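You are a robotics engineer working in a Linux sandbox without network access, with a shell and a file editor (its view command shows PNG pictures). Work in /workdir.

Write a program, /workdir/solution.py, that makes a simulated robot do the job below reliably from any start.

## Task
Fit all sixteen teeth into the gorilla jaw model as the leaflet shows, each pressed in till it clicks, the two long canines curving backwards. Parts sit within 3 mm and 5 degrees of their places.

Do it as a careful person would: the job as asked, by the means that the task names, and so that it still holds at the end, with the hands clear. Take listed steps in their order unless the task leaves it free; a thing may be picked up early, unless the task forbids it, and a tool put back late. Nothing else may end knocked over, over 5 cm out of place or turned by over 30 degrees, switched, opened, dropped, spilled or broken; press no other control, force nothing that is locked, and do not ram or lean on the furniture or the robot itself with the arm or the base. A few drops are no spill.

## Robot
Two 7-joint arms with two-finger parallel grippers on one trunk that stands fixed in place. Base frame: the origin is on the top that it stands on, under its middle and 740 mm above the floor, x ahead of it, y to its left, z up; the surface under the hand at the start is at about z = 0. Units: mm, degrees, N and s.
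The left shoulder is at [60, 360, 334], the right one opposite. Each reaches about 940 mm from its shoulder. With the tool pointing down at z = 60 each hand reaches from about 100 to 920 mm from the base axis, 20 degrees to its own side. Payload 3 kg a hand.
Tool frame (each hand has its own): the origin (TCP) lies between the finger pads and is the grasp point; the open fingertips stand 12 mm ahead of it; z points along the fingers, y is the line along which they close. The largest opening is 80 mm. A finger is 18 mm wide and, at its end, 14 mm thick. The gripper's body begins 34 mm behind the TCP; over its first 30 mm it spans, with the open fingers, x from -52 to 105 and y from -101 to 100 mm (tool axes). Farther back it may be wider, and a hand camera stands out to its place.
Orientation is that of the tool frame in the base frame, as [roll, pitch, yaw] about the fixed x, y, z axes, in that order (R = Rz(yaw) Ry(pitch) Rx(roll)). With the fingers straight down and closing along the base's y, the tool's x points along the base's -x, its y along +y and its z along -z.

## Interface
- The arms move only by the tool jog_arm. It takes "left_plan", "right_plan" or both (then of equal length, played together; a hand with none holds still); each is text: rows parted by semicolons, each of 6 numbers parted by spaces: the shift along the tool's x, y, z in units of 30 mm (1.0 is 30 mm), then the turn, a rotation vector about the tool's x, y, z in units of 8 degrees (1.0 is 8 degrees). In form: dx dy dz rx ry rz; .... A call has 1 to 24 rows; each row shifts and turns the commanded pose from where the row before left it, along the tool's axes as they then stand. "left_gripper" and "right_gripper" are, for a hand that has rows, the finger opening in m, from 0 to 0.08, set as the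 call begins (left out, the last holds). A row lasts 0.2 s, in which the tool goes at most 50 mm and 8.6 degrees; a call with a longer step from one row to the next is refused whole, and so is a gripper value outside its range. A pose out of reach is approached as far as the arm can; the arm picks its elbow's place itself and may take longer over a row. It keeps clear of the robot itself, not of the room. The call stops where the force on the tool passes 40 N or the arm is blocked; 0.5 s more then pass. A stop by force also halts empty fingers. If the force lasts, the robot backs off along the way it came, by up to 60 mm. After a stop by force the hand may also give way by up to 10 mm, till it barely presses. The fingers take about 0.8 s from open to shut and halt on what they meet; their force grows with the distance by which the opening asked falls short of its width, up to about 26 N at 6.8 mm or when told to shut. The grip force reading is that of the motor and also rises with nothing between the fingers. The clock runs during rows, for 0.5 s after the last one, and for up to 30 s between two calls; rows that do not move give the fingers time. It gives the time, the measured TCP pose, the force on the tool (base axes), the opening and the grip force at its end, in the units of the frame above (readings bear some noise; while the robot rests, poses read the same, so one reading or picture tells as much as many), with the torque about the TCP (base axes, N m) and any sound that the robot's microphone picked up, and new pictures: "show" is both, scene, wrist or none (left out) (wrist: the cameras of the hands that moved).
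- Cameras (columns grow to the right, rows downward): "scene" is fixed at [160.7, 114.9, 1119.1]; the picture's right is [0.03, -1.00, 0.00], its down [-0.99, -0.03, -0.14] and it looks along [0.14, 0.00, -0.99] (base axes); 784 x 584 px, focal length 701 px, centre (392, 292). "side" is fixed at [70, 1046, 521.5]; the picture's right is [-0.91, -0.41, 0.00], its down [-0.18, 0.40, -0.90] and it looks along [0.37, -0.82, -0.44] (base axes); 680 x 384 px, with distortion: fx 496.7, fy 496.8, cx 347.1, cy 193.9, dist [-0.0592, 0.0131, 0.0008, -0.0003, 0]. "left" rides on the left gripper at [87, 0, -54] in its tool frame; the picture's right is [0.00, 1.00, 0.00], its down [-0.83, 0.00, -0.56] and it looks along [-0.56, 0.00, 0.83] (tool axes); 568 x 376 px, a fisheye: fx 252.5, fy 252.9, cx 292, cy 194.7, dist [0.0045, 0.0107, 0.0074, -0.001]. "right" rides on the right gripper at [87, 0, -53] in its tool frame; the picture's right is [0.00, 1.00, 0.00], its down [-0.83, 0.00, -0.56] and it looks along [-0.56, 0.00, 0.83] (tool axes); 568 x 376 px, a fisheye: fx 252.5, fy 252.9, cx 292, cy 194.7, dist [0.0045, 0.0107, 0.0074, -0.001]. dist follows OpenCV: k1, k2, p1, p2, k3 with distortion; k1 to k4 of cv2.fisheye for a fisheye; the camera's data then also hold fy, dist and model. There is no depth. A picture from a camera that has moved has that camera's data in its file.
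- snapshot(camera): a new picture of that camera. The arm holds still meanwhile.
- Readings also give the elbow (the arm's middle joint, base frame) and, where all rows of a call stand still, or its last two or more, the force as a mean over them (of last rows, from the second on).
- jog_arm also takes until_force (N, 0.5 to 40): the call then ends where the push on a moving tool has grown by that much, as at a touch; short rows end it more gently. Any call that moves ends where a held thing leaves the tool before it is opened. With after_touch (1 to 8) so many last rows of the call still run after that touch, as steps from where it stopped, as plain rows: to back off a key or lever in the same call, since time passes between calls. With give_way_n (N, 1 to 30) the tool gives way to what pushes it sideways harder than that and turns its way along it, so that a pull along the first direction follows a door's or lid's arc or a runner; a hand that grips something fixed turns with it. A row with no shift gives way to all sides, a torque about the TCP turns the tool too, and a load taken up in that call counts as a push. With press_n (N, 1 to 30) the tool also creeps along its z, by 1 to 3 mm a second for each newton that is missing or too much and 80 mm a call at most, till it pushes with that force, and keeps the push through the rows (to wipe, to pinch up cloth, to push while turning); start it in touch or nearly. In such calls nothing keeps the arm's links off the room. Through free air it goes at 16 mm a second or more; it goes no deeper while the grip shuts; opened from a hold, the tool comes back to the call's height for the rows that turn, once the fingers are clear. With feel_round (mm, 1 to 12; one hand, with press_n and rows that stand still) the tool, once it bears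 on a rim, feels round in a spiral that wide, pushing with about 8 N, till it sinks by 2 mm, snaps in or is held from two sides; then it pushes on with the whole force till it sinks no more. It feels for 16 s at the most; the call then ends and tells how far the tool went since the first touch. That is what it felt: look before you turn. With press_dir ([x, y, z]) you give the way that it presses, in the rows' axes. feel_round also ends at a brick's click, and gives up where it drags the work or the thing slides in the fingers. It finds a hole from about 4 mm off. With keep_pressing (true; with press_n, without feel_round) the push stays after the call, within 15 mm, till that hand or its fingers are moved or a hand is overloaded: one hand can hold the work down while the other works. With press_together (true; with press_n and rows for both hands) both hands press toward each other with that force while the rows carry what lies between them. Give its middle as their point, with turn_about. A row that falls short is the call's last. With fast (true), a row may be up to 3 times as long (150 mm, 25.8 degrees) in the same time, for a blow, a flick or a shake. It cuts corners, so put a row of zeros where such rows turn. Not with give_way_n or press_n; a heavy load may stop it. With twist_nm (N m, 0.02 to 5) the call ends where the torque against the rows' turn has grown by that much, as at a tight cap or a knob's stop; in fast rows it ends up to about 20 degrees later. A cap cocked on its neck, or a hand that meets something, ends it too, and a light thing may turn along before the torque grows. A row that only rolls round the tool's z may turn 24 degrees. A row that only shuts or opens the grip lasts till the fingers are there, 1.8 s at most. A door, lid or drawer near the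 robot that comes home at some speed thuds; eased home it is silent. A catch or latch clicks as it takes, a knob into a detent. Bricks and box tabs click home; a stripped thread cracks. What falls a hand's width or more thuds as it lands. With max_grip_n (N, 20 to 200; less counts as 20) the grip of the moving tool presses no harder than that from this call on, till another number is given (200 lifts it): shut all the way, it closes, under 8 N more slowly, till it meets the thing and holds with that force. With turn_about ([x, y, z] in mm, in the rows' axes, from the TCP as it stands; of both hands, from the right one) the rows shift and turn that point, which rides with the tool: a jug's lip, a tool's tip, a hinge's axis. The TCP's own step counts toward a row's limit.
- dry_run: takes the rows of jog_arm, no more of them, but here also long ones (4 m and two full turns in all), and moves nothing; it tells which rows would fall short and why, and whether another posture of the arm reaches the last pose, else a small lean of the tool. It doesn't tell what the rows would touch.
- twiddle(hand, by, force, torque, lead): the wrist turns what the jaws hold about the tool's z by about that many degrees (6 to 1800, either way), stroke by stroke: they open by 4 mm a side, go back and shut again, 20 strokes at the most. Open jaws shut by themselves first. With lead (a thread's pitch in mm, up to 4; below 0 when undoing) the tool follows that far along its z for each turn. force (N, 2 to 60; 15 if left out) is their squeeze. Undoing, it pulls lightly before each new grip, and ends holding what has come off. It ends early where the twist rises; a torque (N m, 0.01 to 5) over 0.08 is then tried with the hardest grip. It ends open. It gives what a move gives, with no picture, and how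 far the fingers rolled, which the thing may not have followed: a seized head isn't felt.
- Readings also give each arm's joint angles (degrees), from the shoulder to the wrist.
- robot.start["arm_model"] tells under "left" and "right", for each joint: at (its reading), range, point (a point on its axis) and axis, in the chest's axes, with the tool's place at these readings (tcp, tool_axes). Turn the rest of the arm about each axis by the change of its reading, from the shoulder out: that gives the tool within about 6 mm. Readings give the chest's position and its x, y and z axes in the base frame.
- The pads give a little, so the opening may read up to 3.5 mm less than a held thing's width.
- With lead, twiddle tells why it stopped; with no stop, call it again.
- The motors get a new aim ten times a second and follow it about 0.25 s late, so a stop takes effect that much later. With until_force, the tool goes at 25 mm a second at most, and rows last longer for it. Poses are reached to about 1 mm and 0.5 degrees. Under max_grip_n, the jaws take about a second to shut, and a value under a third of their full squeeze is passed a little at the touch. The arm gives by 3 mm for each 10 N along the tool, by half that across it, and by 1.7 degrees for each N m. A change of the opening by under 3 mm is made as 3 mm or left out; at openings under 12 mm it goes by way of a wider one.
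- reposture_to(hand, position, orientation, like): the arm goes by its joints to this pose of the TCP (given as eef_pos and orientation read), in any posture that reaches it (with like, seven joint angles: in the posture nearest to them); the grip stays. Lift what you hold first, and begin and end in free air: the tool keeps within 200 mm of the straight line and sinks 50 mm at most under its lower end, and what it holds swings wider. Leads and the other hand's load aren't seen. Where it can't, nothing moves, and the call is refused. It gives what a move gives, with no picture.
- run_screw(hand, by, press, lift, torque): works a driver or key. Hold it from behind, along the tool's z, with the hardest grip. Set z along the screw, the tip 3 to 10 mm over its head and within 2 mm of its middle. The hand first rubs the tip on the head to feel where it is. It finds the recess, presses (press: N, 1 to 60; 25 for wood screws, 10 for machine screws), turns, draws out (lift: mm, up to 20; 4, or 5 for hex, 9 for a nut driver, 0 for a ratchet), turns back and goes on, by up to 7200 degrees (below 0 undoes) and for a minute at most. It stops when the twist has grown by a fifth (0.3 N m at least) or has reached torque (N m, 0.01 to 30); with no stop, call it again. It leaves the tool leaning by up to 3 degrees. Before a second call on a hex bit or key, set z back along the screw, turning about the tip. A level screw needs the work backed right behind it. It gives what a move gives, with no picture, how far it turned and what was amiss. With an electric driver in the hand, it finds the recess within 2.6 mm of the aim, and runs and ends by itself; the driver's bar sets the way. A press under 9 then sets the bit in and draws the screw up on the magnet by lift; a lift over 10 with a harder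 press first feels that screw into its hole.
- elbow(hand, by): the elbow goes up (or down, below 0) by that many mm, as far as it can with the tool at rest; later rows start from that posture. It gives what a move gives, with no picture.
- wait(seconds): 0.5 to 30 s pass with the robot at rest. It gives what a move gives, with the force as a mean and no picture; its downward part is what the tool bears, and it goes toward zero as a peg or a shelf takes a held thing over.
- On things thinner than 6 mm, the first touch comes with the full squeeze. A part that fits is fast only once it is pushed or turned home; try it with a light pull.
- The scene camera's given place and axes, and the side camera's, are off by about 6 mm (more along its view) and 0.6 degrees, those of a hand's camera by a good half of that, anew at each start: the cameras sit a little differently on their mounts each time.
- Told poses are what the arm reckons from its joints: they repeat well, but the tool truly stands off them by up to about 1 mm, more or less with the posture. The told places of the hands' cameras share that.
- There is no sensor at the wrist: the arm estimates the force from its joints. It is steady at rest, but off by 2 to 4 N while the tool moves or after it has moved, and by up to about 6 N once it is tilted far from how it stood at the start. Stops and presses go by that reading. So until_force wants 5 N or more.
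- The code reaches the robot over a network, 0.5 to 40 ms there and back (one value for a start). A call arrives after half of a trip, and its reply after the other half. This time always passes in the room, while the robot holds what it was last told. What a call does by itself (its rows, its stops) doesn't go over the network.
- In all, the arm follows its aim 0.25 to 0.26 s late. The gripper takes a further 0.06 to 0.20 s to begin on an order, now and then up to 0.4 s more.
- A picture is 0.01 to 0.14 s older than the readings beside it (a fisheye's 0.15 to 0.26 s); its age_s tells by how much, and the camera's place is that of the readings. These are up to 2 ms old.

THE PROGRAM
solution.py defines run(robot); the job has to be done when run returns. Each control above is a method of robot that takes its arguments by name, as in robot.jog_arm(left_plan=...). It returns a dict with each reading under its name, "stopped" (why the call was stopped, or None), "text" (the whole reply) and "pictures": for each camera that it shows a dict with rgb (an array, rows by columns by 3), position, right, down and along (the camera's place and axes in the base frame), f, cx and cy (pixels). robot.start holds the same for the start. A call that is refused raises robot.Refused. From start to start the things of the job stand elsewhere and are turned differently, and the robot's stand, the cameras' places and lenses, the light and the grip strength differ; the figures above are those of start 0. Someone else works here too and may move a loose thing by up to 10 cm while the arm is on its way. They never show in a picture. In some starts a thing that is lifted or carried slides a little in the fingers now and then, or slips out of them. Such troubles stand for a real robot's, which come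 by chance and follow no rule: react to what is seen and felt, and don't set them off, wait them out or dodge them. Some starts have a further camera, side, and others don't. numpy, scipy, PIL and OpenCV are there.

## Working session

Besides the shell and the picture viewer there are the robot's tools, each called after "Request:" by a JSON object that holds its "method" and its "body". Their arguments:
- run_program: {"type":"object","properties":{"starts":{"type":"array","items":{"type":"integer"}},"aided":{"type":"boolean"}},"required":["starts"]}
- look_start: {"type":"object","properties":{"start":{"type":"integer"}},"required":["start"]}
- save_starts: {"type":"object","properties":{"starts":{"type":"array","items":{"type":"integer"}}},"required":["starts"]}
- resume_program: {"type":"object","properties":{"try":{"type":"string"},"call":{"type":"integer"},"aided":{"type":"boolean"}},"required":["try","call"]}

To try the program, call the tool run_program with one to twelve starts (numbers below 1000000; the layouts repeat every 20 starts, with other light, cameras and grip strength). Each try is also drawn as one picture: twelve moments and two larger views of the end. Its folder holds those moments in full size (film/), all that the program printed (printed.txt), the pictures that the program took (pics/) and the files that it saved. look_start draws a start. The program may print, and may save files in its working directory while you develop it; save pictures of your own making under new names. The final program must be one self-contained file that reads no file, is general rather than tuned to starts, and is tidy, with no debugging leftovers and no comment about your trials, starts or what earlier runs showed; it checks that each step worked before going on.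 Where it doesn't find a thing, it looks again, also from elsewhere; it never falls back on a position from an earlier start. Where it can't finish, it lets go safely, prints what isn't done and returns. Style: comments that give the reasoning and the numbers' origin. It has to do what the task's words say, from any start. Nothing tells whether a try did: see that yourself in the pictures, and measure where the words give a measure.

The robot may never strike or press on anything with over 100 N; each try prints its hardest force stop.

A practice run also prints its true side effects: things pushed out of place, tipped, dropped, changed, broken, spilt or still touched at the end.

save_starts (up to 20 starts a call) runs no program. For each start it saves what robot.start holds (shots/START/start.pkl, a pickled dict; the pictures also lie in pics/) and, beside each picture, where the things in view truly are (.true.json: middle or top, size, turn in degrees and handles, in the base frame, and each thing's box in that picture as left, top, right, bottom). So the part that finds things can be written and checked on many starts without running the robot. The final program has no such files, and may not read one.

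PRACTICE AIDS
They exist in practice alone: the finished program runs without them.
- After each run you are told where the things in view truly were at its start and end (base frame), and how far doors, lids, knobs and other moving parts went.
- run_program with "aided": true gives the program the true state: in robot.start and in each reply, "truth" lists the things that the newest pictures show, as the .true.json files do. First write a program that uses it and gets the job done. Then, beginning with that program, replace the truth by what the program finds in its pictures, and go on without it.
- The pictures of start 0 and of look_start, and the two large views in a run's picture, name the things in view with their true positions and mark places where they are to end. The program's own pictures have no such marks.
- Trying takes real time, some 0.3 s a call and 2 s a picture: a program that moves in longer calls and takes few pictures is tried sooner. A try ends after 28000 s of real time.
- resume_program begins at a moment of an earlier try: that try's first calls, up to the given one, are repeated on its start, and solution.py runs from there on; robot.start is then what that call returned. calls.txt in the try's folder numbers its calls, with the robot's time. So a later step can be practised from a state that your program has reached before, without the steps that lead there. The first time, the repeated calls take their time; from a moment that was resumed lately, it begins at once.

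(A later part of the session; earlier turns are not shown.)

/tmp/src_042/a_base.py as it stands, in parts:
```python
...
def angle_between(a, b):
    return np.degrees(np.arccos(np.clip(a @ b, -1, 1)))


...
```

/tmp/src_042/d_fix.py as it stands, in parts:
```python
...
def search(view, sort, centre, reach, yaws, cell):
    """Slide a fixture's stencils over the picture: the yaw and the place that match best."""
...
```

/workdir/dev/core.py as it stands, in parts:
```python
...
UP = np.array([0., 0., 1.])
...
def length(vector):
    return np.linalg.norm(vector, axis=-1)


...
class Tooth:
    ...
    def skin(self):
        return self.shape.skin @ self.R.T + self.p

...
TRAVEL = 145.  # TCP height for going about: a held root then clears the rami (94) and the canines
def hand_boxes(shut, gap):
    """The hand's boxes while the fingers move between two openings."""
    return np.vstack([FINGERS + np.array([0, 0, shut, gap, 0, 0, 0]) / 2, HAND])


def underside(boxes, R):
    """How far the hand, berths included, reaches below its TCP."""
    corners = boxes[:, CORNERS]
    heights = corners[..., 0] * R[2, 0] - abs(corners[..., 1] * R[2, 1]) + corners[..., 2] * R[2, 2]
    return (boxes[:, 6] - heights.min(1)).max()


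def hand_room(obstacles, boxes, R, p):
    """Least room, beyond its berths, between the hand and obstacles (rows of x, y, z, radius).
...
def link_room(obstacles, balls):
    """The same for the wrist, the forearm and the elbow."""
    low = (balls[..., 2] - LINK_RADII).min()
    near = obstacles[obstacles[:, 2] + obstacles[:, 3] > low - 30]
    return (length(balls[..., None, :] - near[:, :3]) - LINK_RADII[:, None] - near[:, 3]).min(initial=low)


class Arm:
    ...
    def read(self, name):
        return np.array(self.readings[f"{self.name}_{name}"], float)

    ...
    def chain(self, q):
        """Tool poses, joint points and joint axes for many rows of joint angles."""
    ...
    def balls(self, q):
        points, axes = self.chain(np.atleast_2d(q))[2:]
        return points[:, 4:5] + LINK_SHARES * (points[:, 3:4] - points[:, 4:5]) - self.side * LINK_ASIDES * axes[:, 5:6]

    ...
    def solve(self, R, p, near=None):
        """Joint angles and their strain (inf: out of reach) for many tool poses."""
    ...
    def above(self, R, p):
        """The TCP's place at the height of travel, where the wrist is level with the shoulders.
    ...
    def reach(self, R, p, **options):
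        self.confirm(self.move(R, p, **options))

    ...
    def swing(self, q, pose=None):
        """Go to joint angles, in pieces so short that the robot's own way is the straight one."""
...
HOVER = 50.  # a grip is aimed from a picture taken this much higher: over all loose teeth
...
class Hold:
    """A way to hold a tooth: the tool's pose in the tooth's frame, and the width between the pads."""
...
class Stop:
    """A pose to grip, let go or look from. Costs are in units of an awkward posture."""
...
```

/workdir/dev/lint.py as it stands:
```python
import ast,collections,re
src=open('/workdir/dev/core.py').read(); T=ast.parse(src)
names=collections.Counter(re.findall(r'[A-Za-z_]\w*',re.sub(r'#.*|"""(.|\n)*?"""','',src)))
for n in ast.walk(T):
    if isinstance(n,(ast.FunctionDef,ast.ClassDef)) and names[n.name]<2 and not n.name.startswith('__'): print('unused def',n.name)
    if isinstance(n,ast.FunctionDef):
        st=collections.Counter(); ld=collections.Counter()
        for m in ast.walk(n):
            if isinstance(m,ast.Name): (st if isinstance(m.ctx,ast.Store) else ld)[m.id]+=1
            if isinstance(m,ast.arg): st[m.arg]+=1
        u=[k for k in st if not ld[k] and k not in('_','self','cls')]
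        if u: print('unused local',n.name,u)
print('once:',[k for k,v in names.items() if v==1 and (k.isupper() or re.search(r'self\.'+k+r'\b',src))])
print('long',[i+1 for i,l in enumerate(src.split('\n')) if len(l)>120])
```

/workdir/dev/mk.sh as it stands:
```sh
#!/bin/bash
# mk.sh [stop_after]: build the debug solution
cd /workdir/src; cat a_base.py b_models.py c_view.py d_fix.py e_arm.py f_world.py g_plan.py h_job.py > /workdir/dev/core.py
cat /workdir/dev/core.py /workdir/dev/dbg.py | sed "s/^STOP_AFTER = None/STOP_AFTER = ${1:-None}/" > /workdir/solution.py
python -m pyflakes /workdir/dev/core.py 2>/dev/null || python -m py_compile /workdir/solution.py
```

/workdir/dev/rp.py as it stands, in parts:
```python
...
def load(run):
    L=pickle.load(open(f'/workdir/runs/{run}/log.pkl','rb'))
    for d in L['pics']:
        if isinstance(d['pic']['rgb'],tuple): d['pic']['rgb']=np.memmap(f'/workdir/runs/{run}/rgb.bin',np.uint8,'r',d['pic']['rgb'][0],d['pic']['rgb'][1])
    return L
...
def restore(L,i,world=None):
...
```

```bash
cd /workdir; sed -n 1,185p src/e_arm.py; grep -n "TRAVEL" src/*.py
```

```text
# ---------------------------------------------------------------- arms

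# The hand as boxes in the tool frame, mirrored in y: x from, x to, y from, y to,
# z from, z to, and the berth that each keeps. The sizes are the robot's stated
# ones, with the outline that its cameras show of it. The fingers' y is counted
# from the pad's face.
FINGERS = np.array([[-9, 9, 0, 14.5, -8, 12.5, 1],
                    [-10, 10, 0, 21, -16, -8, 2],
                    [-11, 11, 0, 27, -34, -16, 2]], float)
HAND = np.array([[-20, 20, -102, 102, -110, -34, 3],     # body
                 [-52, -20, -17, 17, -80, -43, 3],       # block opposite the camera
                 [77, 98, -13, 13, -82, -47, 4],         # camera, in two steps
                 [98, 111, -13, 13, -82, -60, 4],
                 [20, 91, -13, 13, -100, -65, 4],        # its stalk
                 [-22, 22, -97, 97, -152, -110, 8],      # button pad and cable
                 [-46, 46, -46, 46, -290, -110, 10]], float)  # last link
CORNERS = np.array(list(itertools.product((0, 1), (2, 3), (4, 5))))
# Balls round the wrist, the forearm and the elbow: how far from the wrist to the elbow, how far
# to the inner side, where the forearm bends round the wrist's motor, and the radius with its berth.
LINK_SHARES = np.array([0, 0, .2, .25, .5, .75, 1])[:, None]
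LINK_ASIDES = np.array([0, 88, 68, 0, 0, 0, 0])[:, None]
LINK_RADII = np.array([80, 65, 60, 85, 100, 90, 105])
WRIST = 210.   # from the TCP back to the wrist's middle
TRAVEL = 145.  # TCP height for going about: a held root then clears the rami (94) and the canines


def hand_boxes(shut, gap):
    """The hand's boxes while the fingers move between two openings."""
    return np.vstack([FINGERS + np.array([0, 0, shut, gap, 0, 0, 0]) / 2, HAND])


def underside(boxes, R):
    """How far the hand, berths included, reaches below its TCP."""
    corners = boxes[:, CORNERS]
    heights = corners[..., 0] * R[2, 0] - abs(corners[..., 1] * R[2, 1]) + corners[..., 2] * R[2, 2]
    return (boxes[:, 6] - heights.min(1)).max()


def hand_room(obstacles, boxes, R, p):
    """Least room, beyond its berths, between the hand and obstacles (rows of x, y, z, radius).

    Nothing here overhangs, so where the hand has room it can also come straight down.
    """
    if underside(boxes, R) > p[2]:
        return -99.
    local = (obstacles[:, :3] - p) @ R
    near = (abs(local - (30, 0, -140)) - obstacles[:, 3:] < (110, 130, 180)).all(1)
    x, y, z = local[near].T[..., None]
    out = np.array([np.maximum(boxes[:, i] - v, v - boxes[:, i + 1]) for i, v in ((0, x), (2, abs(y)), (4, z))])
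    apart = np.sqrt(np.square(np.maximum(out, 0)).sum(0)) + np.minimum(out.max(0), 0)  # below 0 inside a box
    return (apart - boxes[:, 6] - obstacles[near, 3:]).min(initial=20.)


def link_room(obstacles, balls):
    """The same for the wrist, the forearm and the elbow."""
    low = (balls[..., 2] - LINK_RADII).min()
    near = obstacles[obstacles[:, 2] + obstacles[:, 3] > low - 30]
    return (length(balls[..., None, :] - near[:, :3]) - LINK_RADII[:, None] - near[:, 3]).min(initial=low)


class Arm:
    """One arm: its kinematics, from the model that the robot gives, and its moves."""

    def __init__(self, robot, name, readings):
        self.robot, self.name, self.readings = robot, name, readings
        self.side = 1 if name == "left" else -1
        model = robot.start["arm_model"][name]
        chest_R, chest_p = np.array(readings["chest axes"]).T, np.array(readings["chest position"])
        self.zero = np.array(model["at"])
        self.low, self.high = np.array(model["range"]).T
        self.low[5] = -10  # folded further back, the hand comes near its own forearm
        self.points = np.array(model["point"]) @ chest_R.T + chest_p
        self.axes = unit(np.array(model["axis"]) @ chest_R.T)
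        self.cross = np.array([np.cross(np.eye(3), axis) for axis in self.axes])
        self.tcp = chest_R @ model["tcp"] + chest_p
        self.tool = Rotation.from_matrix(chest_R @ np.array(model["tool_axes"]).T).as_matrix()
        self.shoulder = self.points[0]
        self.aim = R, p = self.pose()
        self.eye = (robot.start["pictures"][name]["position"] - p) @ R  # its camera's told place, in the tool frame
        self.mount = np.zeros(6)  # how the camera truly sits, see View
        self.mat = None           # the mat's colour in the camera's first picture; later ones may not show it
        self.load = None          # the stop at which it shut on a tooth, till it opens again
        self.clicks = 0           # how many the microphone has picked up during this arm's moves
        self.balked = []          # places of the wrist to which the robot wouldn't go
        self.balks = 0            # how many of the last moves in a row were such

    def read(self, name):
        return np.array(self.readings[f"{self.name}_{name}"], float)

    def pose(self):
        return Rotation.from_euler("xyz", self.read("orientation"), degrees=True).as_matrix(), self.read("eef_pos")

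    def chain(self, q):
        """Tool poses, joint points and joint axes for many rows of joint angles."""
        angle = np.radians(q - self.zero)[..., None, None]
        steps = np.eye(3) + np.sin(angle) * self.cross + (1 - np.cos(angle)) * (self.cross @ self.cross)
        R, shift = np.tile(np.eye(3), (len(q), 1, 1)), np.zeros((len(q), 3))
        points, axes = np.empty((2, len(q), 7, 3))
        for i in range(7):
            points[:, i], axes[:, i] = R @ self.points[i] + shift, R @ self.axes[i]
            R = R @ steps[:, i]
            shift = points[:, i] - R @ self.points[i]
        return R @ self.tool, R @ self.tcp + shift, points, axes

    def balls(self, q):
        points, axes = self.chain(np.atleast_2d(q))[2:]
        return points[:, 4:5] + LINK_SHARES * (points[:, 3:4] - points[:, 4:5]) - self.side * LINK_ASIDES * axes[:, 5:6]

    def strain(self, q):
        """A posture's cost and its slope: joints near their ends, or the elbow swung aside."""
        below, above = np.exp((self.low - q) / 10), np.exp((q - self.high) / 10)
        swing = np.array([0, 0, 1, 0, .3, 0, 0]) / 70 ** 2
        return (4 * (below + above) + swing * q * q).sum(-1), .4 * (above - below) + 2 * swing * q

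    def postures(self, R, p):
        """Three first guesses for each tool pose: elbow up, and swung to either side."""
        q = np.repeat([[0., 0, 0, 130, 0, 50, 0], [-45, 25, 45, 130, -30, 40, 0],
                       [45, 25, -45, 130, 30, 40, 0]], len(p), 0)
        R, p = np.tile(R, (3, 1, 1)), np.tile(p, (3, 1))
        q[:, 0] -= self.side * bearing((p - WRIST * R[:, :, 2] - self.shoulder).T)  # the arms mirror each other
        rest = self.chain(q)[0].transpose(0, 2, 1) @ R
        roll = -self.side * np.degrees(np.arctan2(rest[:, 1, 0] - rest[:, 0, 1], rest[:, 0, 0] + rest[:, 1, 1]))
        middle = (self.low[6] + self.high[6]) / 2
        q[:, 6] = (roll - middle + 180) % 360 - 180 + middle
        return q

    def solve(self, R, p, near=None):
        """Joint angles and their strain (inf: out of reach) for many tool poses."""
        count = len(p)
        q = self.postures(R, p) if near is None else near
        R, p = np.tile(R, (len(q) // count, 1, 1)), np.tile(p, (len(q) // count, 1))
        for step in range(30):
            q = np.clip(q, self.low, self.high)
            now_R, now_p, points, axes = self.chain(q)
            error = np.hstack([(p - now_p) / 300, np.cross(now_R, R, axis=1).sum(2) / 2])
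            J = np.concatenate([np.cross(axes, now_p[:, None] - points) / 300, axes], 2)
            # The spare joint is spent on easing the strain, save in the last steps.
            ease = np.clip(-12 * self.strain(q)[1], -.15, .15) * (step < 26)
            need = error - (ease[:, None] @ J)[:, 0]
            weights = np.linalg.solve(J.transpose(0, 2, 1) @ J + 1e-3 * np.eye(6), need[..., None])
            change = np.degrees((J @ weights)[..., 0] + ease)
            q = q + change / np.maximum(1, abs(change).max(1, keepdims=True) / 20)
        # The robot's own moves want a few degrees to spare in each joint.
        good = (abs(error).max(1) < 2e-3) & (np.minimum(q - self.low, self.high - q).min(1) > 4)
        good &= (now_R * R).sum((1, 2)) > 2
        strain = np.where(good, self.strain(q)[0], np.inf).reshape(-1, count)
        best = strain.argmin(0)
        return q.reshape(-1, count, 7)[best, np.arange(count)], strain.min(0)

    def above(self, R, p):
        """The TCP's place at the height of travel, where the wrist is level with the shoulders.

        The arm can't fold it nearer its own than 345 mm; wrist and hand keep clear of the other.
        """
        other = self.shoulder * (1, -1, 1)
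        for shoulder, back, least in ((self.shoulder, WRIST, 345), (other, WRIST, 285), (other, 50, 250)):
            out = (p - back * R[..., 2] - shoulder) * (1, 1, 0)
            p = p + (np.maximum(least - length(out), 0) * (p[..., 2] < TRAVEL - 1))[..., None] * unit(out)
        return np.maximum(p, (-np.inf, -np.inf, TRAVEL))

    def note(self, reply, R, p):
        """Keep the readings and the commanded pose, from which the next rows start."""
        self.readings.update(reply)
        self.clicks += "snap" in str(reply.get("heard"))
        self.aim = self.pose() if reply["stopped"] else (R, p)
        return reply

    def confirm(self, reply):
        """A move through free air has to end where it was meant to."""
        (R, p), (aim_R, aim_p) = self.pose(), self.aim
        if reply["stopped"] or length(p - aim_p) > 4 or length(turn_of(R.T @ aim_R)) > 3:
            if not reply["stopped"]:
                self.balked.append(aim_p - WRIST * aim_R[:, 2])
                self.balks += 1
            self.aim = R, p
            raise Setback("the tooth slipped out" if self.load and not self.holding()
                          else f"the {self.name} arm didn't get to its aim")
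        self.balks = 0

    def move(self, R, p, step=30., gap=None, rest=0, **options):
        """Go straight to a pose, by step mm a row; gap sets the fingers as the move begins."""
        from_R, from_p = self.aim
        spin = turn_of(from_R.T @ R)
        count = int(max(length(p - from_p) / step, length(spin) / 6)) + 1
        rows = [np.r_[(from_R @ turn(spin * i / count)).T @ (p - from_p) / 30, spin / 8] / count
src/e_arm.py:24:TRAVEL = 145.  # TCP height for going about: a held root then clears the rami (94) and the canines
src/e_arm.py:158:            p = p + (np.maximum(least - length(out), 0) * (p[..., 2] < TRAVEL - 1))[..., None] * unit(out)
src/e_arm.py:159:        return np.maximum(p, (-np.inf, -np.inf, TRAVEL))
src/g_plan.py:253:        hover, high = p + np.clip(TRAVEL - p[:, 2:], 0, HOVER) * UP, arm.above(R, p)
src/g_plan.py:412:                              pose[1][2] - TRAVEL + 30) for *pose, balls in zip(R, p, arm.balls(q))])
src/h_job.py:58:        if length((high - p)[:2]) > 1 and p[2] < TRAVEL - HOVER:
src/h_job.py:61:        if p[2] < TRAVEL - 1:
src/h_job.py:83:                  for back in (0, 15, 30, 45) for more in np.arange(0, max(TRAVEL - p[2], 1), 10)]
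src/h_job.py:93:        stop = self.planner.best([stop for stop in stops if stop.p[2] >= TRAVEL], arms)
```

```bash
cd /workdir; cat dev/dbg.py | head -150; grep -n "span\|edge" src/f_world.py | head -40
```

```text
# ---- DEBUG WRAPPER (development only)
import pickle, time, traceback, resource
np.set_printoptions(precision=1, suppress=True, linewidth=250)
STOP_AFTER = None
FIRST = None
UPSIDE = 0
DRAGS = 0
SHOVE = 0
import builtins; print0 = builtins.print
class _Done(Exception): pass
def run(robot):
    log = open('log.txt', 'w'); pics = []
    class Spy:
        Refused = robot.Refused; start = robot.start
        def __getattr__(s, name):
            def call(**kw):
                r = getattr(robot, name)(**kw); s.n += 1
                if name == 'snapshot':
                    cam = kw['camera']; tr = r.get('truth')
                    if tr is not None: s.truth = tr
                    w = job.world
                    pics.append(dict(cam=cam, n=s.n, pic=dict(r['pictures'][cam], rgb=stash(r['pictures'][cam]['rgb'])), truth=tr, where=[f.name for f in traceback.extract_stack()[-7:-1]],
                        read={k: v for k, v in {**job.arms[0].readings, **r}.items() if k not in ('pictures', 'text', 'arm_model', 'truth')}, eye={a.name: a.eye for a in job.arms}, mat={a.name: a.mat for a in job.arms},
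                        mount={a.name: a.mount.copy() for a in job.arms}, world=dump(w)))
                    say(f'   [{s.n}] pic {len(pics)-1} {cam}')
                else:
                    h = 'left' if 'left_plan' in kw or kw.get('hand') == 'left' else 'right'
                    if r['stopped'] or r.get('heard') or s.verbose:
                        say(f"   [{s.n}] {name} {h} p={np.array(r[h+'_eef_pos'])} F={np.array(r[h+'_contact_force'])} gap={r[h+'_finger_gap']} heard={r.get('heard')} stop={r['stopped']}")
                return r
            return call
    raw = open('rgb.bin', 'wb')
    def stash(a):
        at = raw.tell(); raw.write(np.ascontiguousarray(a, np.uint8).tobytes()); raw.flush(); return (at, a.shape)
    def dump(w):
        if w is None: return None
        f = lambda x: (x.yaw, x.p.copy(), [(h.kind, h.x, h.y, h.yaw) for h in x.holes])
        return dict(jaw=f(w.jaw), racks=[f(r) for r in w.racks], leaflet=f(w.leaflet), fitted=[w.jaw.holes.index(h) for h in w.fitted],
                    teeth=[(t.kind, t.R, t.p, t.floor, t.trust, t.failures, t.planted) for t in w.teeth], strays=list(w.strays), furniture=w.furniture, span=w.span)
    def say(*a): print0(*a, file=log, flush=True)
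    spy = Spy(); spy.__dict__.update(n=0, verbose=False, truth=None)
    job = Job(spy); said = []
    def hush(*a):
        said.append(a); say('PRINT', *a)
        if len(said) < 7 or not a[0].startswith('Beginning'): print0(*a)
    globals()['print'] = hush
    confirm0 = Arm.confirm
    def confirm(a, reply):
        aim = a.aim
        try: confirm0(a, reply)
        except Setback:
            say('  SHORT', spy.n, a.name, 'aim', aim[1], 'is', a.pose()[1], 'turn', turn_of(a.pose()[0].T @ aim[0]), 'q', a.read('joint angles'), '|', reply['text'][:420].replace('\n', ' ')); raise
    Arm.confirm = confirm
    def tstr(t): return f'{t.kind} mid={t.middle} tilt={t.tilt:.0f} head={bearing(t.R[:,2]):.0f} floor={t.floor} trust={t.trust:.2f} fail={t.failures}'
    def sstr(s): return f'{s.arm.name} p={s.p} lean={angle_between(-s.R[:,2],UP):.0f} slack={s.slack} w={s.hold.width:.1f} cost={s.cost:.1f} drop={s.drop:.1f}' + (f' hole=({s.hole.x:.0f},{s.hole.y:.0f})' if s.hole else '')
    def err(t, fix=None):
        tr = [x for x in spy.truth or [] if 'tooth' in x['name']]
        if not tr: return ''
        V = t.shape.vertices; c = t.p + t.R @ ((V.max(0) + V.min(0)) / 2); x = min(tr, key=lambda x: length(c - x['centre']))
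        return f" | err={c - x['centre']} true {x['name'][0]} tilt={x['tilt']}"
    def wrap(name, before=None, after=None):
        f = getattr(job, name)
        def g(*a, **k):
            if before: before(*a, **k)
            try: r = f(*a, **k)
            except Setback as e:
                if name in ('advance', 'let_go', 'look_at', 'inspect', 'survey'): say('!! SETBACK', name, e)
                raise
            finally:
                if name == 'advance': spy.verbose = False
            if after: after(r, *a, **k)
            return r
        setattr(job, name, g)
    def begin(s, plan):
        import inspect
        m = inspect.currentframe().f_back.f_back.f_locals['move']; n = getattr(getattr(m, 'func', m), '__name__')
    wrap('approach', begin)
    wrap('advance', after=lambda r, *a: (r or say('!! SETBACK advance no move'), (_ for _ in ()).throw(_Done()) if STOP_AFTER and len(job.world.fitted) >= STOP_AFTER else None))
    wrap('take', after=lambda r, s: say('  took', tstr(s.tooth), sstr(s), 'gap', s.arm.read('finger_gap'), err(s.tooth)))
    def brought(r, *a): say('  bring', sstr(r)); spy.verbose = True
    wrap('bring', after=brought)
    held0 = find_held
    def held(view, g, R, p, gap):
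        pics[-1]['held'] = (g.kind, g.R, g.p); t = held0(view, g, R, p, gap)
        say('  in hand: shift', (t.middle - g.middle) @ R, 'turn', turn_of(t.R @ g.R.T) @ R, 'support %.2f' % Sketch(view, t).support(view.evidence)[1], err(t)); return t
    globals()['find_held'] = held
    wrap('inspect', after=lambda r: say('  inspected', len(job.world.fitted)))
    st = {}
    wrap('refresh', lambda v, f, p: st.update(p=f.p, yaw=f.yaw), lambda r, v, f, p: say('  refresh', type(f).__name__, r, f.p - st['p'], '%.2f' % (f.yaw - st['yaw'])))
    def surveyed(r):
        w = job.world; say('survey: jaw', w.jaw.p, w.jaw.yaw, 'mounts', [a.mount for a in job.arms], 'holes', [''.join(h.kind[0].upper() if h.yaw else h.kind[0] for h in r.holes) for r in w.racks], 'strays', len(w.strays))
        for t in w.teeth: say('   ', tstr(t))
        if FIRST:
            job.seek()
            for kind, xy, n in FIRST:
                t = min((t for t in w.teeth if t.kind == kind), key=lambda t: length(t.middle[:2] - xy))
                for o in w.teeth: o.failures = 0 if o is t else 20
                for _ in range(n):
                    try: job.let_go(); job.seek(); job.advance(kind)
                    except Setback as e: print0(e); job.planner.rethink()
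            raise _Done()
        if DRAGS:
            job.seek(); P = job.planner; rng = np.random.default_rng(int(w.jaw.p[0] * 100))
            for n, t0 in enumerate(list(w.teeth) * DRAGS):
                t = min(w.teeth, key=lambda t: length(t.middle - t0.middle) + 100 * (t.kind != t0.kind))
                lean = (0, 0, 15, 30, 45, 60)[rng.integers(6)]; P.rethink(); P.doubt = 4; P.daring = 0.; press = rng.random() < .75
                plan = lambda seen: [s for s in P.drags(seen) if bool(s.press) == press and abs(angle_between(-s.R[:, 2], UP) - lean) < 3]
                if SHOVE: plan = lambda seen: [s for s in P.drags(seen) if not s.press and abs(unit(s.way) @ unit(s.R[:, 0] * (1, 1, 0))) < .75]
                st_ = plan(t)
                if st_ and t.tilt > 30:
                    def go(move=job.drag):
                        s = job.approach(min(st_, key=lambda s: s.cost), plan); say('  PRESS' if s.press else '  RAKE'); move(s)
                    try: go(); spy.verbose = False; job.seek()
                    except Setback as e: say(e)
            raise _Done()
        if UPSIDE:
            job.seek(); P = job.planner
            for _ in range(UPSIDE):
                for t in [t for t in w.teeth if t.kind == 'molar' and 30 < t.tilt < 135]:
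                    pl = P.clearings(t.p, t)[:40:4]
                    tg = lambda h: [replace(s, cost=s.cost - s.tooth.tilt / 4) for s in topple_stops('molar', pl, h) if s.tooth.tilt > 135]
                    hs = lambda t: [h for h in level_holds(t, (45,)) if list(tg(h))]
                    plan = lambda seen: P.pairs(seen, hs, tg, job.arms); move = partial(job.shift, targets=tg); st_ = plan(t)
                    if st_:
                        def go(move=move): move(job.approach(min(st_, key=lambda s: s.cost), plan))
                        try: go()
                        except Setback as e: print0(e); job.let_go()
                        break
            for t in w.teeth:
                if t.kind == 'molar': t.trust = 0
            job.fit_all('molar'); raise _Done()
        if STOP_AFTER == 0: job.seek(); raise _Done()
    wrap('survey', after=surveyed); wrap('let_go'); wrap('look_at')
    try: job.run()
    except _Done: pass
    except Exception: print0(traceback.format_exc()[-300:]); say(traceback.format_exc())
    finally:
        pickle.dump(dict(pics=pics, world=dump(job.world), start={k: v for k, v in robot.start.items() if k != 'pictures'}), open('log.pkl', 'wb'))
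        globals()['find_held'] = held0; Arm.confirm = confirm0; print0('calls', spy.n, 'pics', len(pics), 'fitted', len(job.world.fitted), 'cpu %.0f' % time.process_time(), 'MB', resource.getrusage(0).ru_maxrss >> 10)
18:WALL = padded(grid([30, 80, 130], np.arange(-800, 801, 25), [20, 60, 100]), 30)  # along the far edge, from its face
29:        self.span = [jaw.p[1], jaw.p[1]]  # from where to where in y the mat has been seen
30:        self.edge = leaflet.p[0] + Leaflet.DEPTH  # the wall is no nearer than the back of the leaflet's stand
31:        self.furniture, self.finder = np.vstack([FURNITURE, WALL + (self.edge, 0, 0, 0)]), Finder()
46:        seen = np.r_[self.span, cells[mat.sum(1) > 5, 0, 1]]
47:        self.span = [seen.min(), seen.max()]
52:        return ((x > 70) & (x < self.edge + 30 - 2 * margin) & (y > self.span[0] + margin) & (y < self.span[1] - margin)
```

```bash
cd /workdir; cat > dev/t50.py <<'E'
"""How much of the risk that a dropped tooth leaves the table comes from places that the planner chose."""
import re,glob,pickle,numpy as np,collections
np.set_printoptions(precision=0,suppress=True,linewidth=200)
rng=np.random.default_rng(0); N=4000
d=np.exp(rng.normal(np.log(80),.8,N)); a=rng.uniform(0,2*np.pi,N); dx,dy=d*np.cos(a),d*np.sin(a)
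tot=collections.Counter(); cnt=collections.Counter(); runs=0; worst=[]
for f in sorted(glob.glob('runs/03[678]*/log.txt')+glob.glob('runs/041*/log.txt')):
    try: W=pickle.load(open(f[:-3]+'pkl','rb'))['world']
    except Exception: continue
    span=W['span']; lf=W['leaflet'][1]; runs+=1
    def risk(p):
        x,y=p[0]+dx,p[1]+dy
        off=((y<span[0])|(y>span[1])|(x<-100)).mean()
        nook=((x>lf[0]+120)&(abs(y-lf[1])<240)&(abs(p[1]-lf[1])>215)).mean()
        return off,nook
    ev=[]; r=np.zeros(2)
    for l in open(f):
        if l.startswith('== '): move=l.split()[1]; trust=re.search(r'trust=(\S+)',l)[1]
        if l.startswith('  took'):
            p=np.array(re.search(r'mid=\[([^\]]*)\]',l)[1].split(),float)
            key='rack' if move=='fit' else 'chosen' if trust=='0.50' else 'as found'
            k=np.array(risk(p)); tot[key,'off']+=k[0]; tot[key,'nook']+=k[1]; cnt[key]+=1; r+=k
            if key=='chosen': worst.append((k.sum(),k.round(3).tolist(),p[:2],span,lf[:2],f[5:-8]))
    print(f[5:-8],'span',np.array(span),'leaflet',lf[:2],'jaw',W['jaw'][1][:2],(r*100))
for k in cnt: print(k,'per run %.1f'%(cnt[k]/runs),'off %.3f nook %.3f'%(tot[k,'off']/cnt[k],tot[k,'nook']/cnt[k]))
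for w in sorted(worst,key=lambda w:-w[0])[:25]: print(*w[1:])
E
python dev/t50.py
```

```text
036_start106 span [-525.  735.] leaflet [581. 132.] jaw [422.  89.] [42. 21.]
036_start55 span [-540.  705.] leaflet [598.  40.] jaw [334.  87.] [42. 15.]
036_start64 span [-525.  720.] leaflet [600. 155.] jaw [359.  65.] [42. 13.]
036_start70 span [-525.  705.] leaflet [598. -10.] jaw [306.  92.] [48. 13.]
036_start72 span [-540.  705.] leaflet [551.  62.] jaw [263.  69.] [51. 22.]
036_start83 span [-480.  765.] leaflet [596.  78.] jaw [380. 145.] [53. 22.]
036_start93 span [-645.  615.] leaflet [535. -39.] jaw [385. -10.] [51. 25.]
036_start96 span [-630.  615.] leaflet [602.  37.] jaw [354. -12.] [56. 27.]
037_start107 span [-585.  660.] leaflet [522. -84.] jaw [309.  13.] [49. 28.]
037_start109 span [-585.  660.] leaflet [597.  78.] jaw [426.  28.] [50. 16.]
037_start111 span [-525.  705.] leaflet [606. 207.] jaw [442.  60.] [56. 12.]
037_start112 span [-525.  705.] leaflet [550.  51.] jaw [263.  70.] [61. 28.]
037_start115 span [-525.  720.] leaflet [598.  40.] jaw [334.  87.] [42. 17.]
037_start116 span [-630.  615.] leaflet [601. -10.] jaw [354. -12.] [56. 27.]
037_start123 span [-480.  765.] leaflet [596.  97.] jaw [379. 144.] [54. 25.]
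037_start126 span [-525.  705.] leaflet [583. 137.] jaw [424.  89.] [48. 21.]
038_start114 span [-675.  555.] leaflet [562. -66.] jaw [375. -61.] [65. 36.]
038_start117 span [-630.  615.] leaflet [600. -41.] jaw [406.  -4.] [55. 27.]
038_start118 span [-585.  675.] leaflet [552. 131.] jaw [372.  40.] [47. 19.]
038_start120 span [-495.  765.] leaflet [614. 183.] jaw [262. 139.] [40. 15.]
038_start121 span [-675.  555.] leaflet [609. -20.] jaw [293. -57.] [49. 15.]
038_start122 span [-630.  615.] leaflet [594.  72.] jaw [422. -11.] [44. 17.]
038_start125 span [-480.  765.] leaflet [609. 158.] jaw [432. 121.] [54. 23.]
038_start143 span [-480.  765.] leaflet [596.  69.] jaw [379. 145.] [60. 24.]
041_start207 span [-585.  660.] leaflet [522. -81.] jaw [310.  12.] [61. 20.]
041_start208 span [-480.  780.] leaflet [541. 146.] jaw [373. 141.] [56. 30.]
041_start209 span [-585.  675.] leaflet [595.  81.] jaw [427.  28.] [48. 12.]
041_start210 span [-525.  705.] leaflet [598. -12.] jaw [307.  92.] [49. 15.]
041_start211 span [-525.  705.] leaflet [606. 204.] jaw [443.  62.] [54. 12.]
041_start212 span [-525.  705.] leaflet [550.  56.] jaw [263.  70.] [59. 26.]
041_start213 span [-630.  615.] leaflet [535. -39.] jaw [385. -11.] [53. 30.]
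041_start214 span [-690.  585.] leaflet [562. -61.] jaw [375. -59.] [51. 29.]
as found per run 17.2 off 0.014 nook 0.003
rack per run 16.2 off 0.009 nook 0.002
chosen per run 9.4 off 0.014 nook 0.013
[0.05, 0.002] [380. 540.] [np.float64(-525.0), np.float64(705.0)] [606. 207.] 037_start111
[0.034, 0.017] [560. 511.] [np.float64(-525.0), np.float64(705.0)] [606. 204.] 041_start211
[0.034, 0.018] [560. 510.] [np.float64(-525.0), np.float64(705.0)] [606. 207.] 037_start111
[0.011, 0.038] [ 559. -331.] [np.float64(-630.0), np.float64(615.0)] [535. -39.] 041_start213
[0.026, 0.022] [588. 394.] [np.float64(-630.0), np.float64(615.0)] [594.  72.] 038_start122
[0.005, 0.042] [590. 239.] [np.float64(-585.0), np.float64(660.0)] [522. -84.] 037_start107
[0.034, 0.013] [530. 509.] [np.float64(-525.0), np.float64(705.0)] [606. 207.] 037_start111
[0.034, 0.012] [530. 511.] [np.float64(-525.0), np.float64(705.0)] [606. 204.] 041_start211
[0.02, 0.024] [ 591. -239.] [np.float64(-480.0), np.float64(765.0)] [596.  69.] 038_start143
[0.04, 0.004] [ 440. -300.] [np.float64(-480.0), np.float64(780.0)] [541. 146.] 041_start208
[0.008, 0.035] [589. 239.] [np.float64(-690.0), np.float64(585.0)] [562. -61.] 041_start214
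[0.043, 0.0] [321. 480.] [np.float64(-585.0), np.float64(660.0)] [597.  78.] 037_start109
[0.018, 0.025] [590. 360.] [np.float64(-630.0), np.float64(615.0)] [594.  72.] 038_start122
[0.02, 0.021] [ 590. -239.] [np.float64(-480.0), np.float64(765.0)] [596.  78.] 036_start83
[0.021, 0.02] [ 620. -241.] [np.float64(-480.0), np.float64(780.0)] [541. 146.] 041_start208
[0.02, 0.022] [ 590. -239.] [np.float64(-480.0), np.float64(765.0)] [596.  78.] 036_start83
[0.012, 0.029] [ 590. -390.] [np.float64(-675.0), np.float64(555.0)] [562. -66.] 038_start114
[0.012, 0.029] [ 590. -389.] [np.float64(-675.0), np.float64(555.0)] [562. -66.] 038_start114
[0.012, 0.029] [ 591. -389.] [np.float64(-675.0), np.float64(555.0)] [562. -66.] 038_start114
[0.011, 0.03] [620. 300.] [np.float64(-630.0), np.float64(615.0)] [601. -10.] 037_start116
[0.004, 0.038] [ 590. -180.] [np.float64(-585.0), np.float64(675.0)] [552. 131.] 038_start118
[0.035, 0.005] [409. 480.] [np.float64(-585.0), np.float64(675.0)] [552. 131.] 038_start118
[0.018, 0.022] [ 590. -270.] [np.float64(-525.0), np.float64(720.0)] [598.  40.] 037_start115
[0.018, 0.021] [ 590. -421.] [np.float64(-675.0), np.float64(555.0)] [562. -66.] 038_start114
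[0.015, 0.024] [ 592. -210.] [np.float64(-480.0), np.float64(765.0)] [596.  97.] 037_start123
```

```bash
cd /workdir; sed -n 1,30p src/a_base.py; grep -n "def obstacles" -A22 src/f_world.py; grep -n "class Tooth" -A50 src/b_models.py | head -70; cat dev/rp.py | head -70
```

```text
"""Fit the sixteen teeth into the gorilla jaw model.

The teeth lie on their sides and have to go in root down, between neighbours
that leave room for the fingers only across the row. So each one is moved twice:

1. A leaning hand takes it by the crown, leans the other way and stands it in a
   hole of one of the two blue racks.
2. An upright hand takes it from there, carries it to its socket and presses
   till it clicks.

A tooth that a leaning hand can't get at is first laid on a free spot. Every
grip and every insertion is aimed from a fresh picture and checked afterwards;
a tooth that is lost on the way is looked for and begun anew.

Units are mm, degrees and N. A pose is a rotation matrix R and a position p.
"""
import itertools
from contextlib import suppress
from copy import copy
from dataclasses import dataclass, replace
from functools import partial

import cv2
import numpy as np
from scipy import ndimage
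from scipy.spatial import cKDTree
from scipy.spatial.transform import Rotation

# ---------------------------------------------------------------- geometry

108:    def obstacles(self, without=None):
109-        """Everything to keep clear of, as rows of x, y, z and radius."""
110-        teeth = [tooth for tooth in self.teeth + self.fitted_teeth() if tooth is not without]
111-        return np.vstack([self.furniture, padded(self.leaflet.place(Leaflet.SKIN), 6),
112-                          padded(self.jaw.place(JAW_SKIN), .5), np.reshape(self.strays, (-1, 4))]
113-                         + [padded(rack.place(RACK_SKIN), .5) for rack in self.racks]
114-                         + [padded(tooth.skin(), .5) for tooth in teeth])
115-
116-    def take_in(self, view):
117-        """Bring the loose teeth up to date with a picture."""
118-        self.widen(view)
119-        solids, known = self.solids(), []
120-        for tooth in [t for t in self.teeth if view.frames(t.p, -30) and view.sight(t.p) > FAINT - .1]:
121-            plain, support = view.plain(tooth, solids), Sketch(view, tooth).support(view.evidence)[1]
122-            if plain > .8 and support < .15:  # it should show and doesn't: it has been moved
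123-                self.teeth.remove(tooth)
124-            elif tooth.trust > .8 * view.sight(tooth.p) * plain ** 2 and (plain <= .8 or support > .45):
125-                known.append(tooth)  # this picture can't better it
126-        found, strays = self.finder.find(view, self, known)
127-        for tooth in found:
128-            same = [t for t in self.teeth if length(t.middle - tooth.middle) < 15 and t not in known]
129-            if tooth.trust > .6 or all(tooth.trust > .8 * t.trust for t in same):
130-                tooth.failures = max([t.failures for t in same], default=0)
74:class Tooth:
75-    kind: str
76-    R: np.ndarray
77-    p: np.ndarray
78-    floor: float = 0.   # height of what it lies on
79-    trust: float = 0.   # how good the picture was that gave this pose; about 1 from 25 cm
80-    failures: int = 0
81-    planted: bool = False  # its root is in a hole
82-
83-    @property
84-    def shape(self):
85-        return SHAPES[self.kind]
86-
87-    @property
88-    def middle(self):
89-        return self.p + self.shape.waist * self.R[:, 2]
90-
91-    @property
92-    def tilt(self):
93-        return angle_between(self.R[:, 2], UP)
94-
95-    def skin(self):
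96-        return self.shape.skin @ self.R.T + self.p
97-
98-    def solid(self, margin):
99-        """A pose and, in its frame, a box round the crown and one round the root."""
100-        vertices = self.shape.vertices
101-        parts = vertices[vertices[:, 2] >= 0], vertices[vertices[:, 2] < 0]
102-        boxes = np.array([[part.min(0) - margin, part.max(0) + margin] for part in parts])
103-        boxes[1, 1, 2] = 0
104-        return self.R, self.p, boxes
105-
106-    def moved(self, R, p):
107-        return replace(self, R=R @ self.R, p=R @ self.p + p)
108-
109-    def turned(self, R, about):
110-        return self.moved(R, about - R @ about)
111-
112-
113-@dataclass(eq=False)
114-class Hole:
115-    """A socket or a rack hole: its place on the top, and the turn of a tooth in it."""
116-    kind: str
117-    x: float
118-    y: float
119-    yaw: float = 0.
120-
121-
122-@dataclass(eq=False)
123-class Fixture:
124-    """The jaw or a rack: something with holes that stands flat on the table."""
import pickle,sys,time
exec(open('/workdir/dev/core.py').read())
sys.path.insert(0,'/workdir/dev'); import geo
np.set_printoptions(precision=1,suppress=True,linewidth=200)
def load(run):
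    L=pickle.load(open(f'/workdir/runs/{run}/log.pkl','rb'))
    for d in L['pics']:
        if isinstance(d['pic']['rgb'],tuple): d['pic']['rgb']=np.memmap(f'/workdir/runs/{run}/rgb.bin',np.uint8,'r',d['pic']['rgb'][0],d['pic']['rgb'][1])
    return L
def mkworld(d):
    H=lambda hs:[Hole(*h) for h in hs]
    w=World(Jaw(d['jaw'][0],d['jaw'][1],H(d['jaw'][2])),[Rack(r[0],r[1],H(r[2])) for r in d['racks']],Leaflet(*d['leaflet'][:2],[]))
    w.fitted=[w.jaw.holes[i] for i in d['fitted']]; w.teeth=[Tooth(*t) if len(t)>6 else Tooth(*t,t[1][2,2]>.866) for t in d['teeth']]; w.strays=list(d['strays']); w.span=d.get('span',[-460,690])
    return w
def restore(L,i,world=None):
    d=L['pics'][i]
    class Rb:
        start=dict(L['start'],pictures={c:dict(position=np.zeros(3)) for c in ('left','right')}); Refused=RuntimeError
        def snapshot(s,camera): return dict(pictures={camera:d['pic']})
    job=Job(Rb()); rd=job.arms[0].readings; rd.update(d['read'])
    for a in job.arms:
        a.aim=a.pose(); a.mount=d['mount'][a.name]; own=[e for e in L['pics'] if e['cam']==a.name][:8]
        if 'eye' in d: a.eye=d['eye'][a.name]; a.mat=d['mat'][a.name]
        else:
            a.eye=np.mean([(e['pic']['position']-np.array(e['read'][a.name+'_eef_pos']))@Rotation.from_euler('xyz',e['read'][a.name+'_orientation'],degrees=True).as_matrix() for e in own],0)
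            a.mat=mat_colour(own[0]['pic']['rgb'].astype(np.float32))
    job.world=mkworld(world or d['world']) if d['world'] else None; job.planner=Planner(job.world,job.arms)
    arm=job.arms[d['cam']=='right']
    return job,arm,(arm.look() if d['cam']!='scene' else View(d['pic']))
def overlay(v,teeth,strays=(),sc=1.5,fixtures=()):
    im=np.clip(cv2.resize(v.rgb,None,fx=sc,fy=sc,interpolation=cv2.INTER_CUBIC),0,255)
    def dots(P,c):
        for u in (v.project(P)+.5)*sc-.5:
            if abs(u).max()<5000: cv2.circle(im,(int(round(u[0])),int(round(u[1]))),0,c,-1)
    for t in teeth:
        if not v.frames(t.p,-20) or v.sight(t.p)<.5: continue
        dots(Sketch(v,t).edges(2,[])[0],(255,0,255))
        u=v.project(t.middle)*sc; cv2.putText(im,t.kind[0],(int(u[0]),int(u[1])),0,.5,(0,0,0),1)
    for f in fixtures:
        for h in f.holes: dots(f.place(hole_border(f,h)[0]),(255,255,0))
        dots(f.place(border(0,0,f.HALF,f.BLOCKS[0,1,2],30,1)[0]),(255,255,0))
    for s in strays:
        u=v.project(s[:3])*sc; cv2.circle(im,(int(u[0]),int(u[1])),int(s[3]*v.sight(s[:3])*sc),(255,0,0),1)
    return im
def centre(t): V=t.shape.vertices; return t.p+t.R@((V.max(0)+V.min(0))/2)
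def after(L,i): return L['pics'][i+1]['world'] if i+1<len(L['pics']) else L['world']
def show(run,idx,out='/workdir/v/o.png',cols=2,sc=1.25,crop=None):
    L=load(run); ims=[]
    for i in idx:
        job,arm,v=restore(L,i,after(L,i)); w=job.world
        im=overlay(v,w.teeth,w.strays,sc,w.fixtures)
        if crop: im=im[int(crop[1]*sc):int(crop[3]*sc),int(crop[0]*sc):int(crop[2]*sc)].copy()
        cv2.putText(im,str(i),(5,15),0,.5,(255,255,0),1); ims.append(im)
    geo.save(out,geo.tile(ims,cols))
def why(job,stops,without):
    w,P=job.world,job.planner; ob=w.obstacles(without); out=[]
    rooms=np.array([hand_room(ob,s.boxes(),s.R,s.p) for s in stops]); st=[s for s,r in zip(stops,rooms) if r>=0]
    out.append(f'n={len(stops)} room={len(st)} (max {rooms.max(initial=-99):.1f})')
    for arm in job.arms if st else ():
        R,p=np.array([s.R for s in st]),np.array([s.p for s in st]); hover, high = p + np.clip(TRAVEL - p[:, 2:], 0, HOVER) * UP, arm.above(R, p)
        q,a=arm.solve(R,p); q1,c=arm.solve(R,hover,q); q2,b=arm.solve(R,high,q1)
        ok=np.isfinite(a); ok1=ok&np.isfinite(c); ok2=ok1&np.isfinite(b); ok3=ok2&(a+b+c<21)
        tall=ob[ob[:,2]+ob[:,3]>45]
        lk=np.array([link_room(tall,np.array([x,y]))>0 for x,y in zip(arm.balls(q),arm.balls(q2))])&ok3
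        pk=np.array([link_room(P.parked[arm],np.array([x,y]))>0 for s,x,y in zip(st,arm.balls(q),arm.balls(q2))])&lk
        al=np.vstack([tall,P.parked[arm]])
        hd=np.array([all(hand_room(al,s.boxes(),s.R,way)>0 for way in (h,(2*v+h)/3)) for s,h,v in zip(st,high,hover)])&pk
        out.append(f'{arm.name[0]}: ik {ok.sum()} hover {ok1.sum()} high {ok2.sum()} strain {ok3.sum()} link {lk.sum()} park {pk.sum()} hand {hd.sum()}')
    return ' | '.join(out)
if __name__=='__main__':
```

```bash
cd /workdir; cat > /tmp/e1.py <<'E'
import sys; sys.path.insert(0,'/workdir/dev'); from ed import sub
sub('g_plan', '''    def route(self, arm, goal):
''', '''    def low_way(self, arm, goal):
        """Joint angles and poses on which a held tooth goes no higher than it has to; none where that is awkward.

        A tooth that falls from the height of travel may roll off the table; from half as high, it rolls half as far.
        """
        obstacles, boxes = np.vstack([self.world.obstacles(), self.parked[arm]]), hand_boxes(0, goal.gap)
        tooth = arm.load.hold.tooth(arm.load.tooth.kind, np.eye(3), np.zeros(3))
        radius = length(tooth.skin() - tooth.middle).max()  # as a ball, for it may turn in the fingers

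        def height(R, p):
            """45 mm over the table clears any lying tooth, seen or not; all else is given 12 mm."""
            for z in np.arange(45 + max(underside(boxes, R), radius - R[2] @ tooth.middle), TRAVEL, 8):
                place = np.r_[p[:2], z]
                apart = length(obstacles[:, :3] - place - R @ tooth.middle) - obstacles[:, 3] - radius
                if apart.min() > 12 and hand_room(obstacles, boxes, R, place) > 12:
                    return z
            return np.inf

        # The straight way of the joints, levelled. Between every third of its poses the tool sags by 4 mm at most.
        start = arm.read("joint angles")
        line = np.linspace(start, goal.q, 3 * int((abs(goal.q - start) / (9, 9, 9, 9, 18, 18, 30)).max()) + 4)
        R, p = arm.chain(line)[:2]
        (R[0], p[0]), (R[-1], p[-1]) = arm.aim, (goal.R, goal.p)
        p[:, 2] = ndimage.maximum_filter1d([height(*pose) for pose in zip(R, p)], 7)
        if p[:, 2].max() > TRAVEL or length((arm.above(R, p) - p)[:, :2]).max() > 1:
            return []
        q, strain = arm.solve(R, p, line)
        smooth = strain.max() < 9 and abs(np.diff([start, *q], axis=0)).max() < 25
        return list(zip(q, zip(R, p)))[::3] if smooth and link_room(obstacles, arm.balls(q)) > 5 else []

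    def route(self, arm, goal):
''')
sub('h_job', '''            high = arm.above(goal.R, goal.p)
            if length(arm.aim[1] - high) > 3''', '''            high = arm.above(goal.R, goal.p)
            if arm.load and goal.hold and not arm.balks and (way := self.planner.low_way(arm, goal)):
                arm.reach(*way[0][1])
                for q, pose in way[1:]:
                    arm.swing(q, pose)
            elif length(arm.aim[1] - high) > 3''')
E
python /tmp/e1.py; bash dev/mk.sh; python dev/lint.py
cat > dev/t51.py <<'E'
"""Offline: how often a low way exists for the carries of earlier runs, and why not."""
exec(open('/workdir/dev/rp.py').read().split("if __name__")[0])
import re,collections
src=open('/workdir/dev/core.py').read()
res=collections.Counter(); hs=collections.defaultdict(list)
for run in sys.argv[1:]:
    L=load(run); P=L['pics']
    for i,d in enumerate(P):
        if 'held' not in d or 'approach' not in P[i-1]['where'] or P[i-1]['cam']!=d['cam']: continue
        job,arm,v=restore(L,i); kind,gR,gp=d['held']; R,p=arm.pose(); q1=arm.read('joint angles')
        hold=Hold(gR.T@R,(p-gp)@gR,float(arm.read('finger_gap'))+1.5)
        arm.readings.update(P[i-1]['read']); R0,p0=arm.pose(); p0=p0-HOVER*UP; q0=arm.solve(R0[None],p0[None],arm.read('joint angles')[None])[0][0]
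        arm.aim=R0,p0; arm.readings[arm.name+'_joint angles']=q0
        arm.load=Stop(R0,p0,0,hold,4.,Tooth(kind,gR,gp))
        goal=Stop(R,p-40*UP,0,hold,4.); goal.q=arm.solve(R[None],arm.above(R,goal.p)[None],q1[None])[0][0]
        info={}
        def tr(f,e,a):
            if f.f_code.co_name=='low_way':
                def loc(f,e,a):
                    if e=='return': info.update(f.f_locals)
                    return loc
                return loc
        t=time.time(); sys.settrace(tr); way=job.planner.low_way(arm,goal); sys.settrace(None); t=time.time()-t
        mv='fit' if p[2]>100 else 'stand'
        if way: why='ok'; hs[mv].append((np.mean([w[1][1][2] for w in way]),len(way),t))
        elif info['p'][:,2].max()>TRAVEL: why='height'
        elif 'q' not in info: why='shoulder'
        elif info['strain'].max()>=9: why='strain'
        elif not info['smooth']: why='jump'
        else: why='link'
        res[mv,why]+=1
for k in sorted(res): print(k,res[k])
for k in hs: print(k,'mean z, waypoints, secs: pct 10/50/90/100\n',np.percentile(hs[k],[10,50,90,100],axis=0).T)
E
python dev/t51.py 041_start20{7,8,9} 041_start21{0,1,2,3,4}
```

```text
once: ['INTER_LINEAR', 'MORPH_OPEN', 'DIST_L2', 'TM_CCORR']
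long []
('fit', 'height') 5
('fit', 'ok') 115
('fit', 'shoulder') 8
('stand', 'height') 42
('stand', 'ok') 69
('stand', 'shoulder') 16
stand mean z, waypoints, secs: pct 10/50/90/100
 [[ 74.   83.5 113.1 124.7]
 [  6.    8.    8.   13. ]
 [  0.    0.    0.1   0.2]]
fit mean z, waypoints, secs: pct 10/50/90/100
 [[ 89.8 101.2 111.  128.5]
 [  5.    6.    9.   12. ]
 [  0.    0.1   0.1   0.2]]
```

```bash
cd /workdir; cat > /tmp/p.py <<'E'
s=open('/workdir/dev/t51.py').read()
s=s.replace("        res[mv,why]+=1\n","""        res[mv,why]+=1
        if why=='height' and res[mv,why]%3==0:
            hh=np.array([info['height'](a,b) for a,b in zip(info['R'],info['p'])]); k=int(np.argmax(hh)); pp=np.r_[info['p'][k,:2],140]; ob=info['obstacles']
            r=[hand_room(o[None],info['boxes'],info['R'][k],pp) for o in ob[::7]]; 
            print(mv,arm.name[0],'from',p0[:2].round(),'to',p[:2].round(),'bad',''.join('x' if h>200 else '.' for h in hh),'at',pp[:2].round(),'lean %.0f'%angle_between(-info['R'][k][:,2],UP),'ob',ob[::7][np.argmin(r)].round(),'%.0f'%min(r))
""")
exec(s)
E
python /tmp/p.py 041_start20{7,8,9} 041_start21{0,1,2,3,4} | head -24
```

```text
stand l from [560. 362.] to [ 327. -147.] bad ...........x.xxxxxx......... at [540. 135.] lean 36 ob [615. 131. 147.   6.] 10
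stand l from [548. 300.] to [ 386. -142.] bad ......xxxxxxxxxx... at [549. 146.] lean 44 ob [615. 131. 147.   6.] 2
stand l from [532. 513.] to [ 388. -135.] bad .....xxxxxxxxxxxxxxxxxxx....... at [580. 400.] lean 37 ob [668. 337. 182.   6.] -1
stand l from [ 617. -241.] to [386. 370.] bad ...xxxxxxxxxxxxxxxxxxxxxxxxx...... at [ 658. -166.] lean 41 ob [621. -80. 182.   6.] -3
stand l from [591. 423.] to [ 431. -151.] bad ...xxxxxxxxxxxxxxxxx..... at [610. 352.] lean 44 ob [696. 288. 182.   6.] -1
stand l from [531. 274.] to [436. -91.] bad ........xxxxx...... at [533.  94.] lean 46 ob [671. 207. 147.   6.] 10
fit r from [ 429. -137.] to [228. 140.] bad .......xx....... at [370.   4.] lean 0 ob [ 0.  0.  0. 50.] 20
stand l from [561. 513.] to [ 451. -190.] bad ...xxxxxxxxxxxxxxxxxxx......... at [594. 451.] lean 40 ob [702. 414. 182.   6.] 4
stand l from [ 616. -270.] to [436. 322.] bad .........xxxxxxxxxxxxxxxx...... at [701. -34.] lean 30 ob [700.   3. 147.   6.] 1
stand r from [ 503. -271.] to [385. 312.] bad ..xxxxxxxxxxxxxx...... at [ 528. -224.] lean 43 ob [ 677. -167.  242.    6.] 9
stand l from [591. 333.] to [ 335. -208.] bad ...xxxxxxxxxxxxxxx....... at [598. 259.] lean 35 ob [658. 177. 210.   6.] 10
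stand l from [ 527. -359.] to [386. 219.] bad ....xxxxxxxxxxxxxxxxxxxxxxxxx..... at [ 590. -280.] lean 38 ob [ 607. -254.  121.    6.] 4
stand l from [ 527. -359.] to [330. 226.] bad ...xxxxxxxxxxxxxxxxxxxxxxxx....... at [ 578. -297.] lean 40 ob [ 607. -254.  121.    6.] 16
stand r from [ 591. -393.] to [331. 123.] bad ..xxxxxxxxxxxxxxx........... at [ 594. -350.] lean 43 ob [ 662. -279.  182.    6.] 16
stand l from [502. 243.] to [ 383. -293.] bad ......xxxxxxxxxxxxxxxxx..... at [549. 123.] lean 45 ob [688. 151. 208.   6.] 12
('fit', 'height') 5
('fit', 'ok') 115
('fit', 'shoulder') 8
('stand', 'height') 42
('stand', 'ok') 69
('stand', 'shoulder') 16
stand mean z, waypoints, secs: pct 10/50/90/100
 [[ 74.   83.5 113.1 124.7]
 [  6.    8.    8.   13. ]
```

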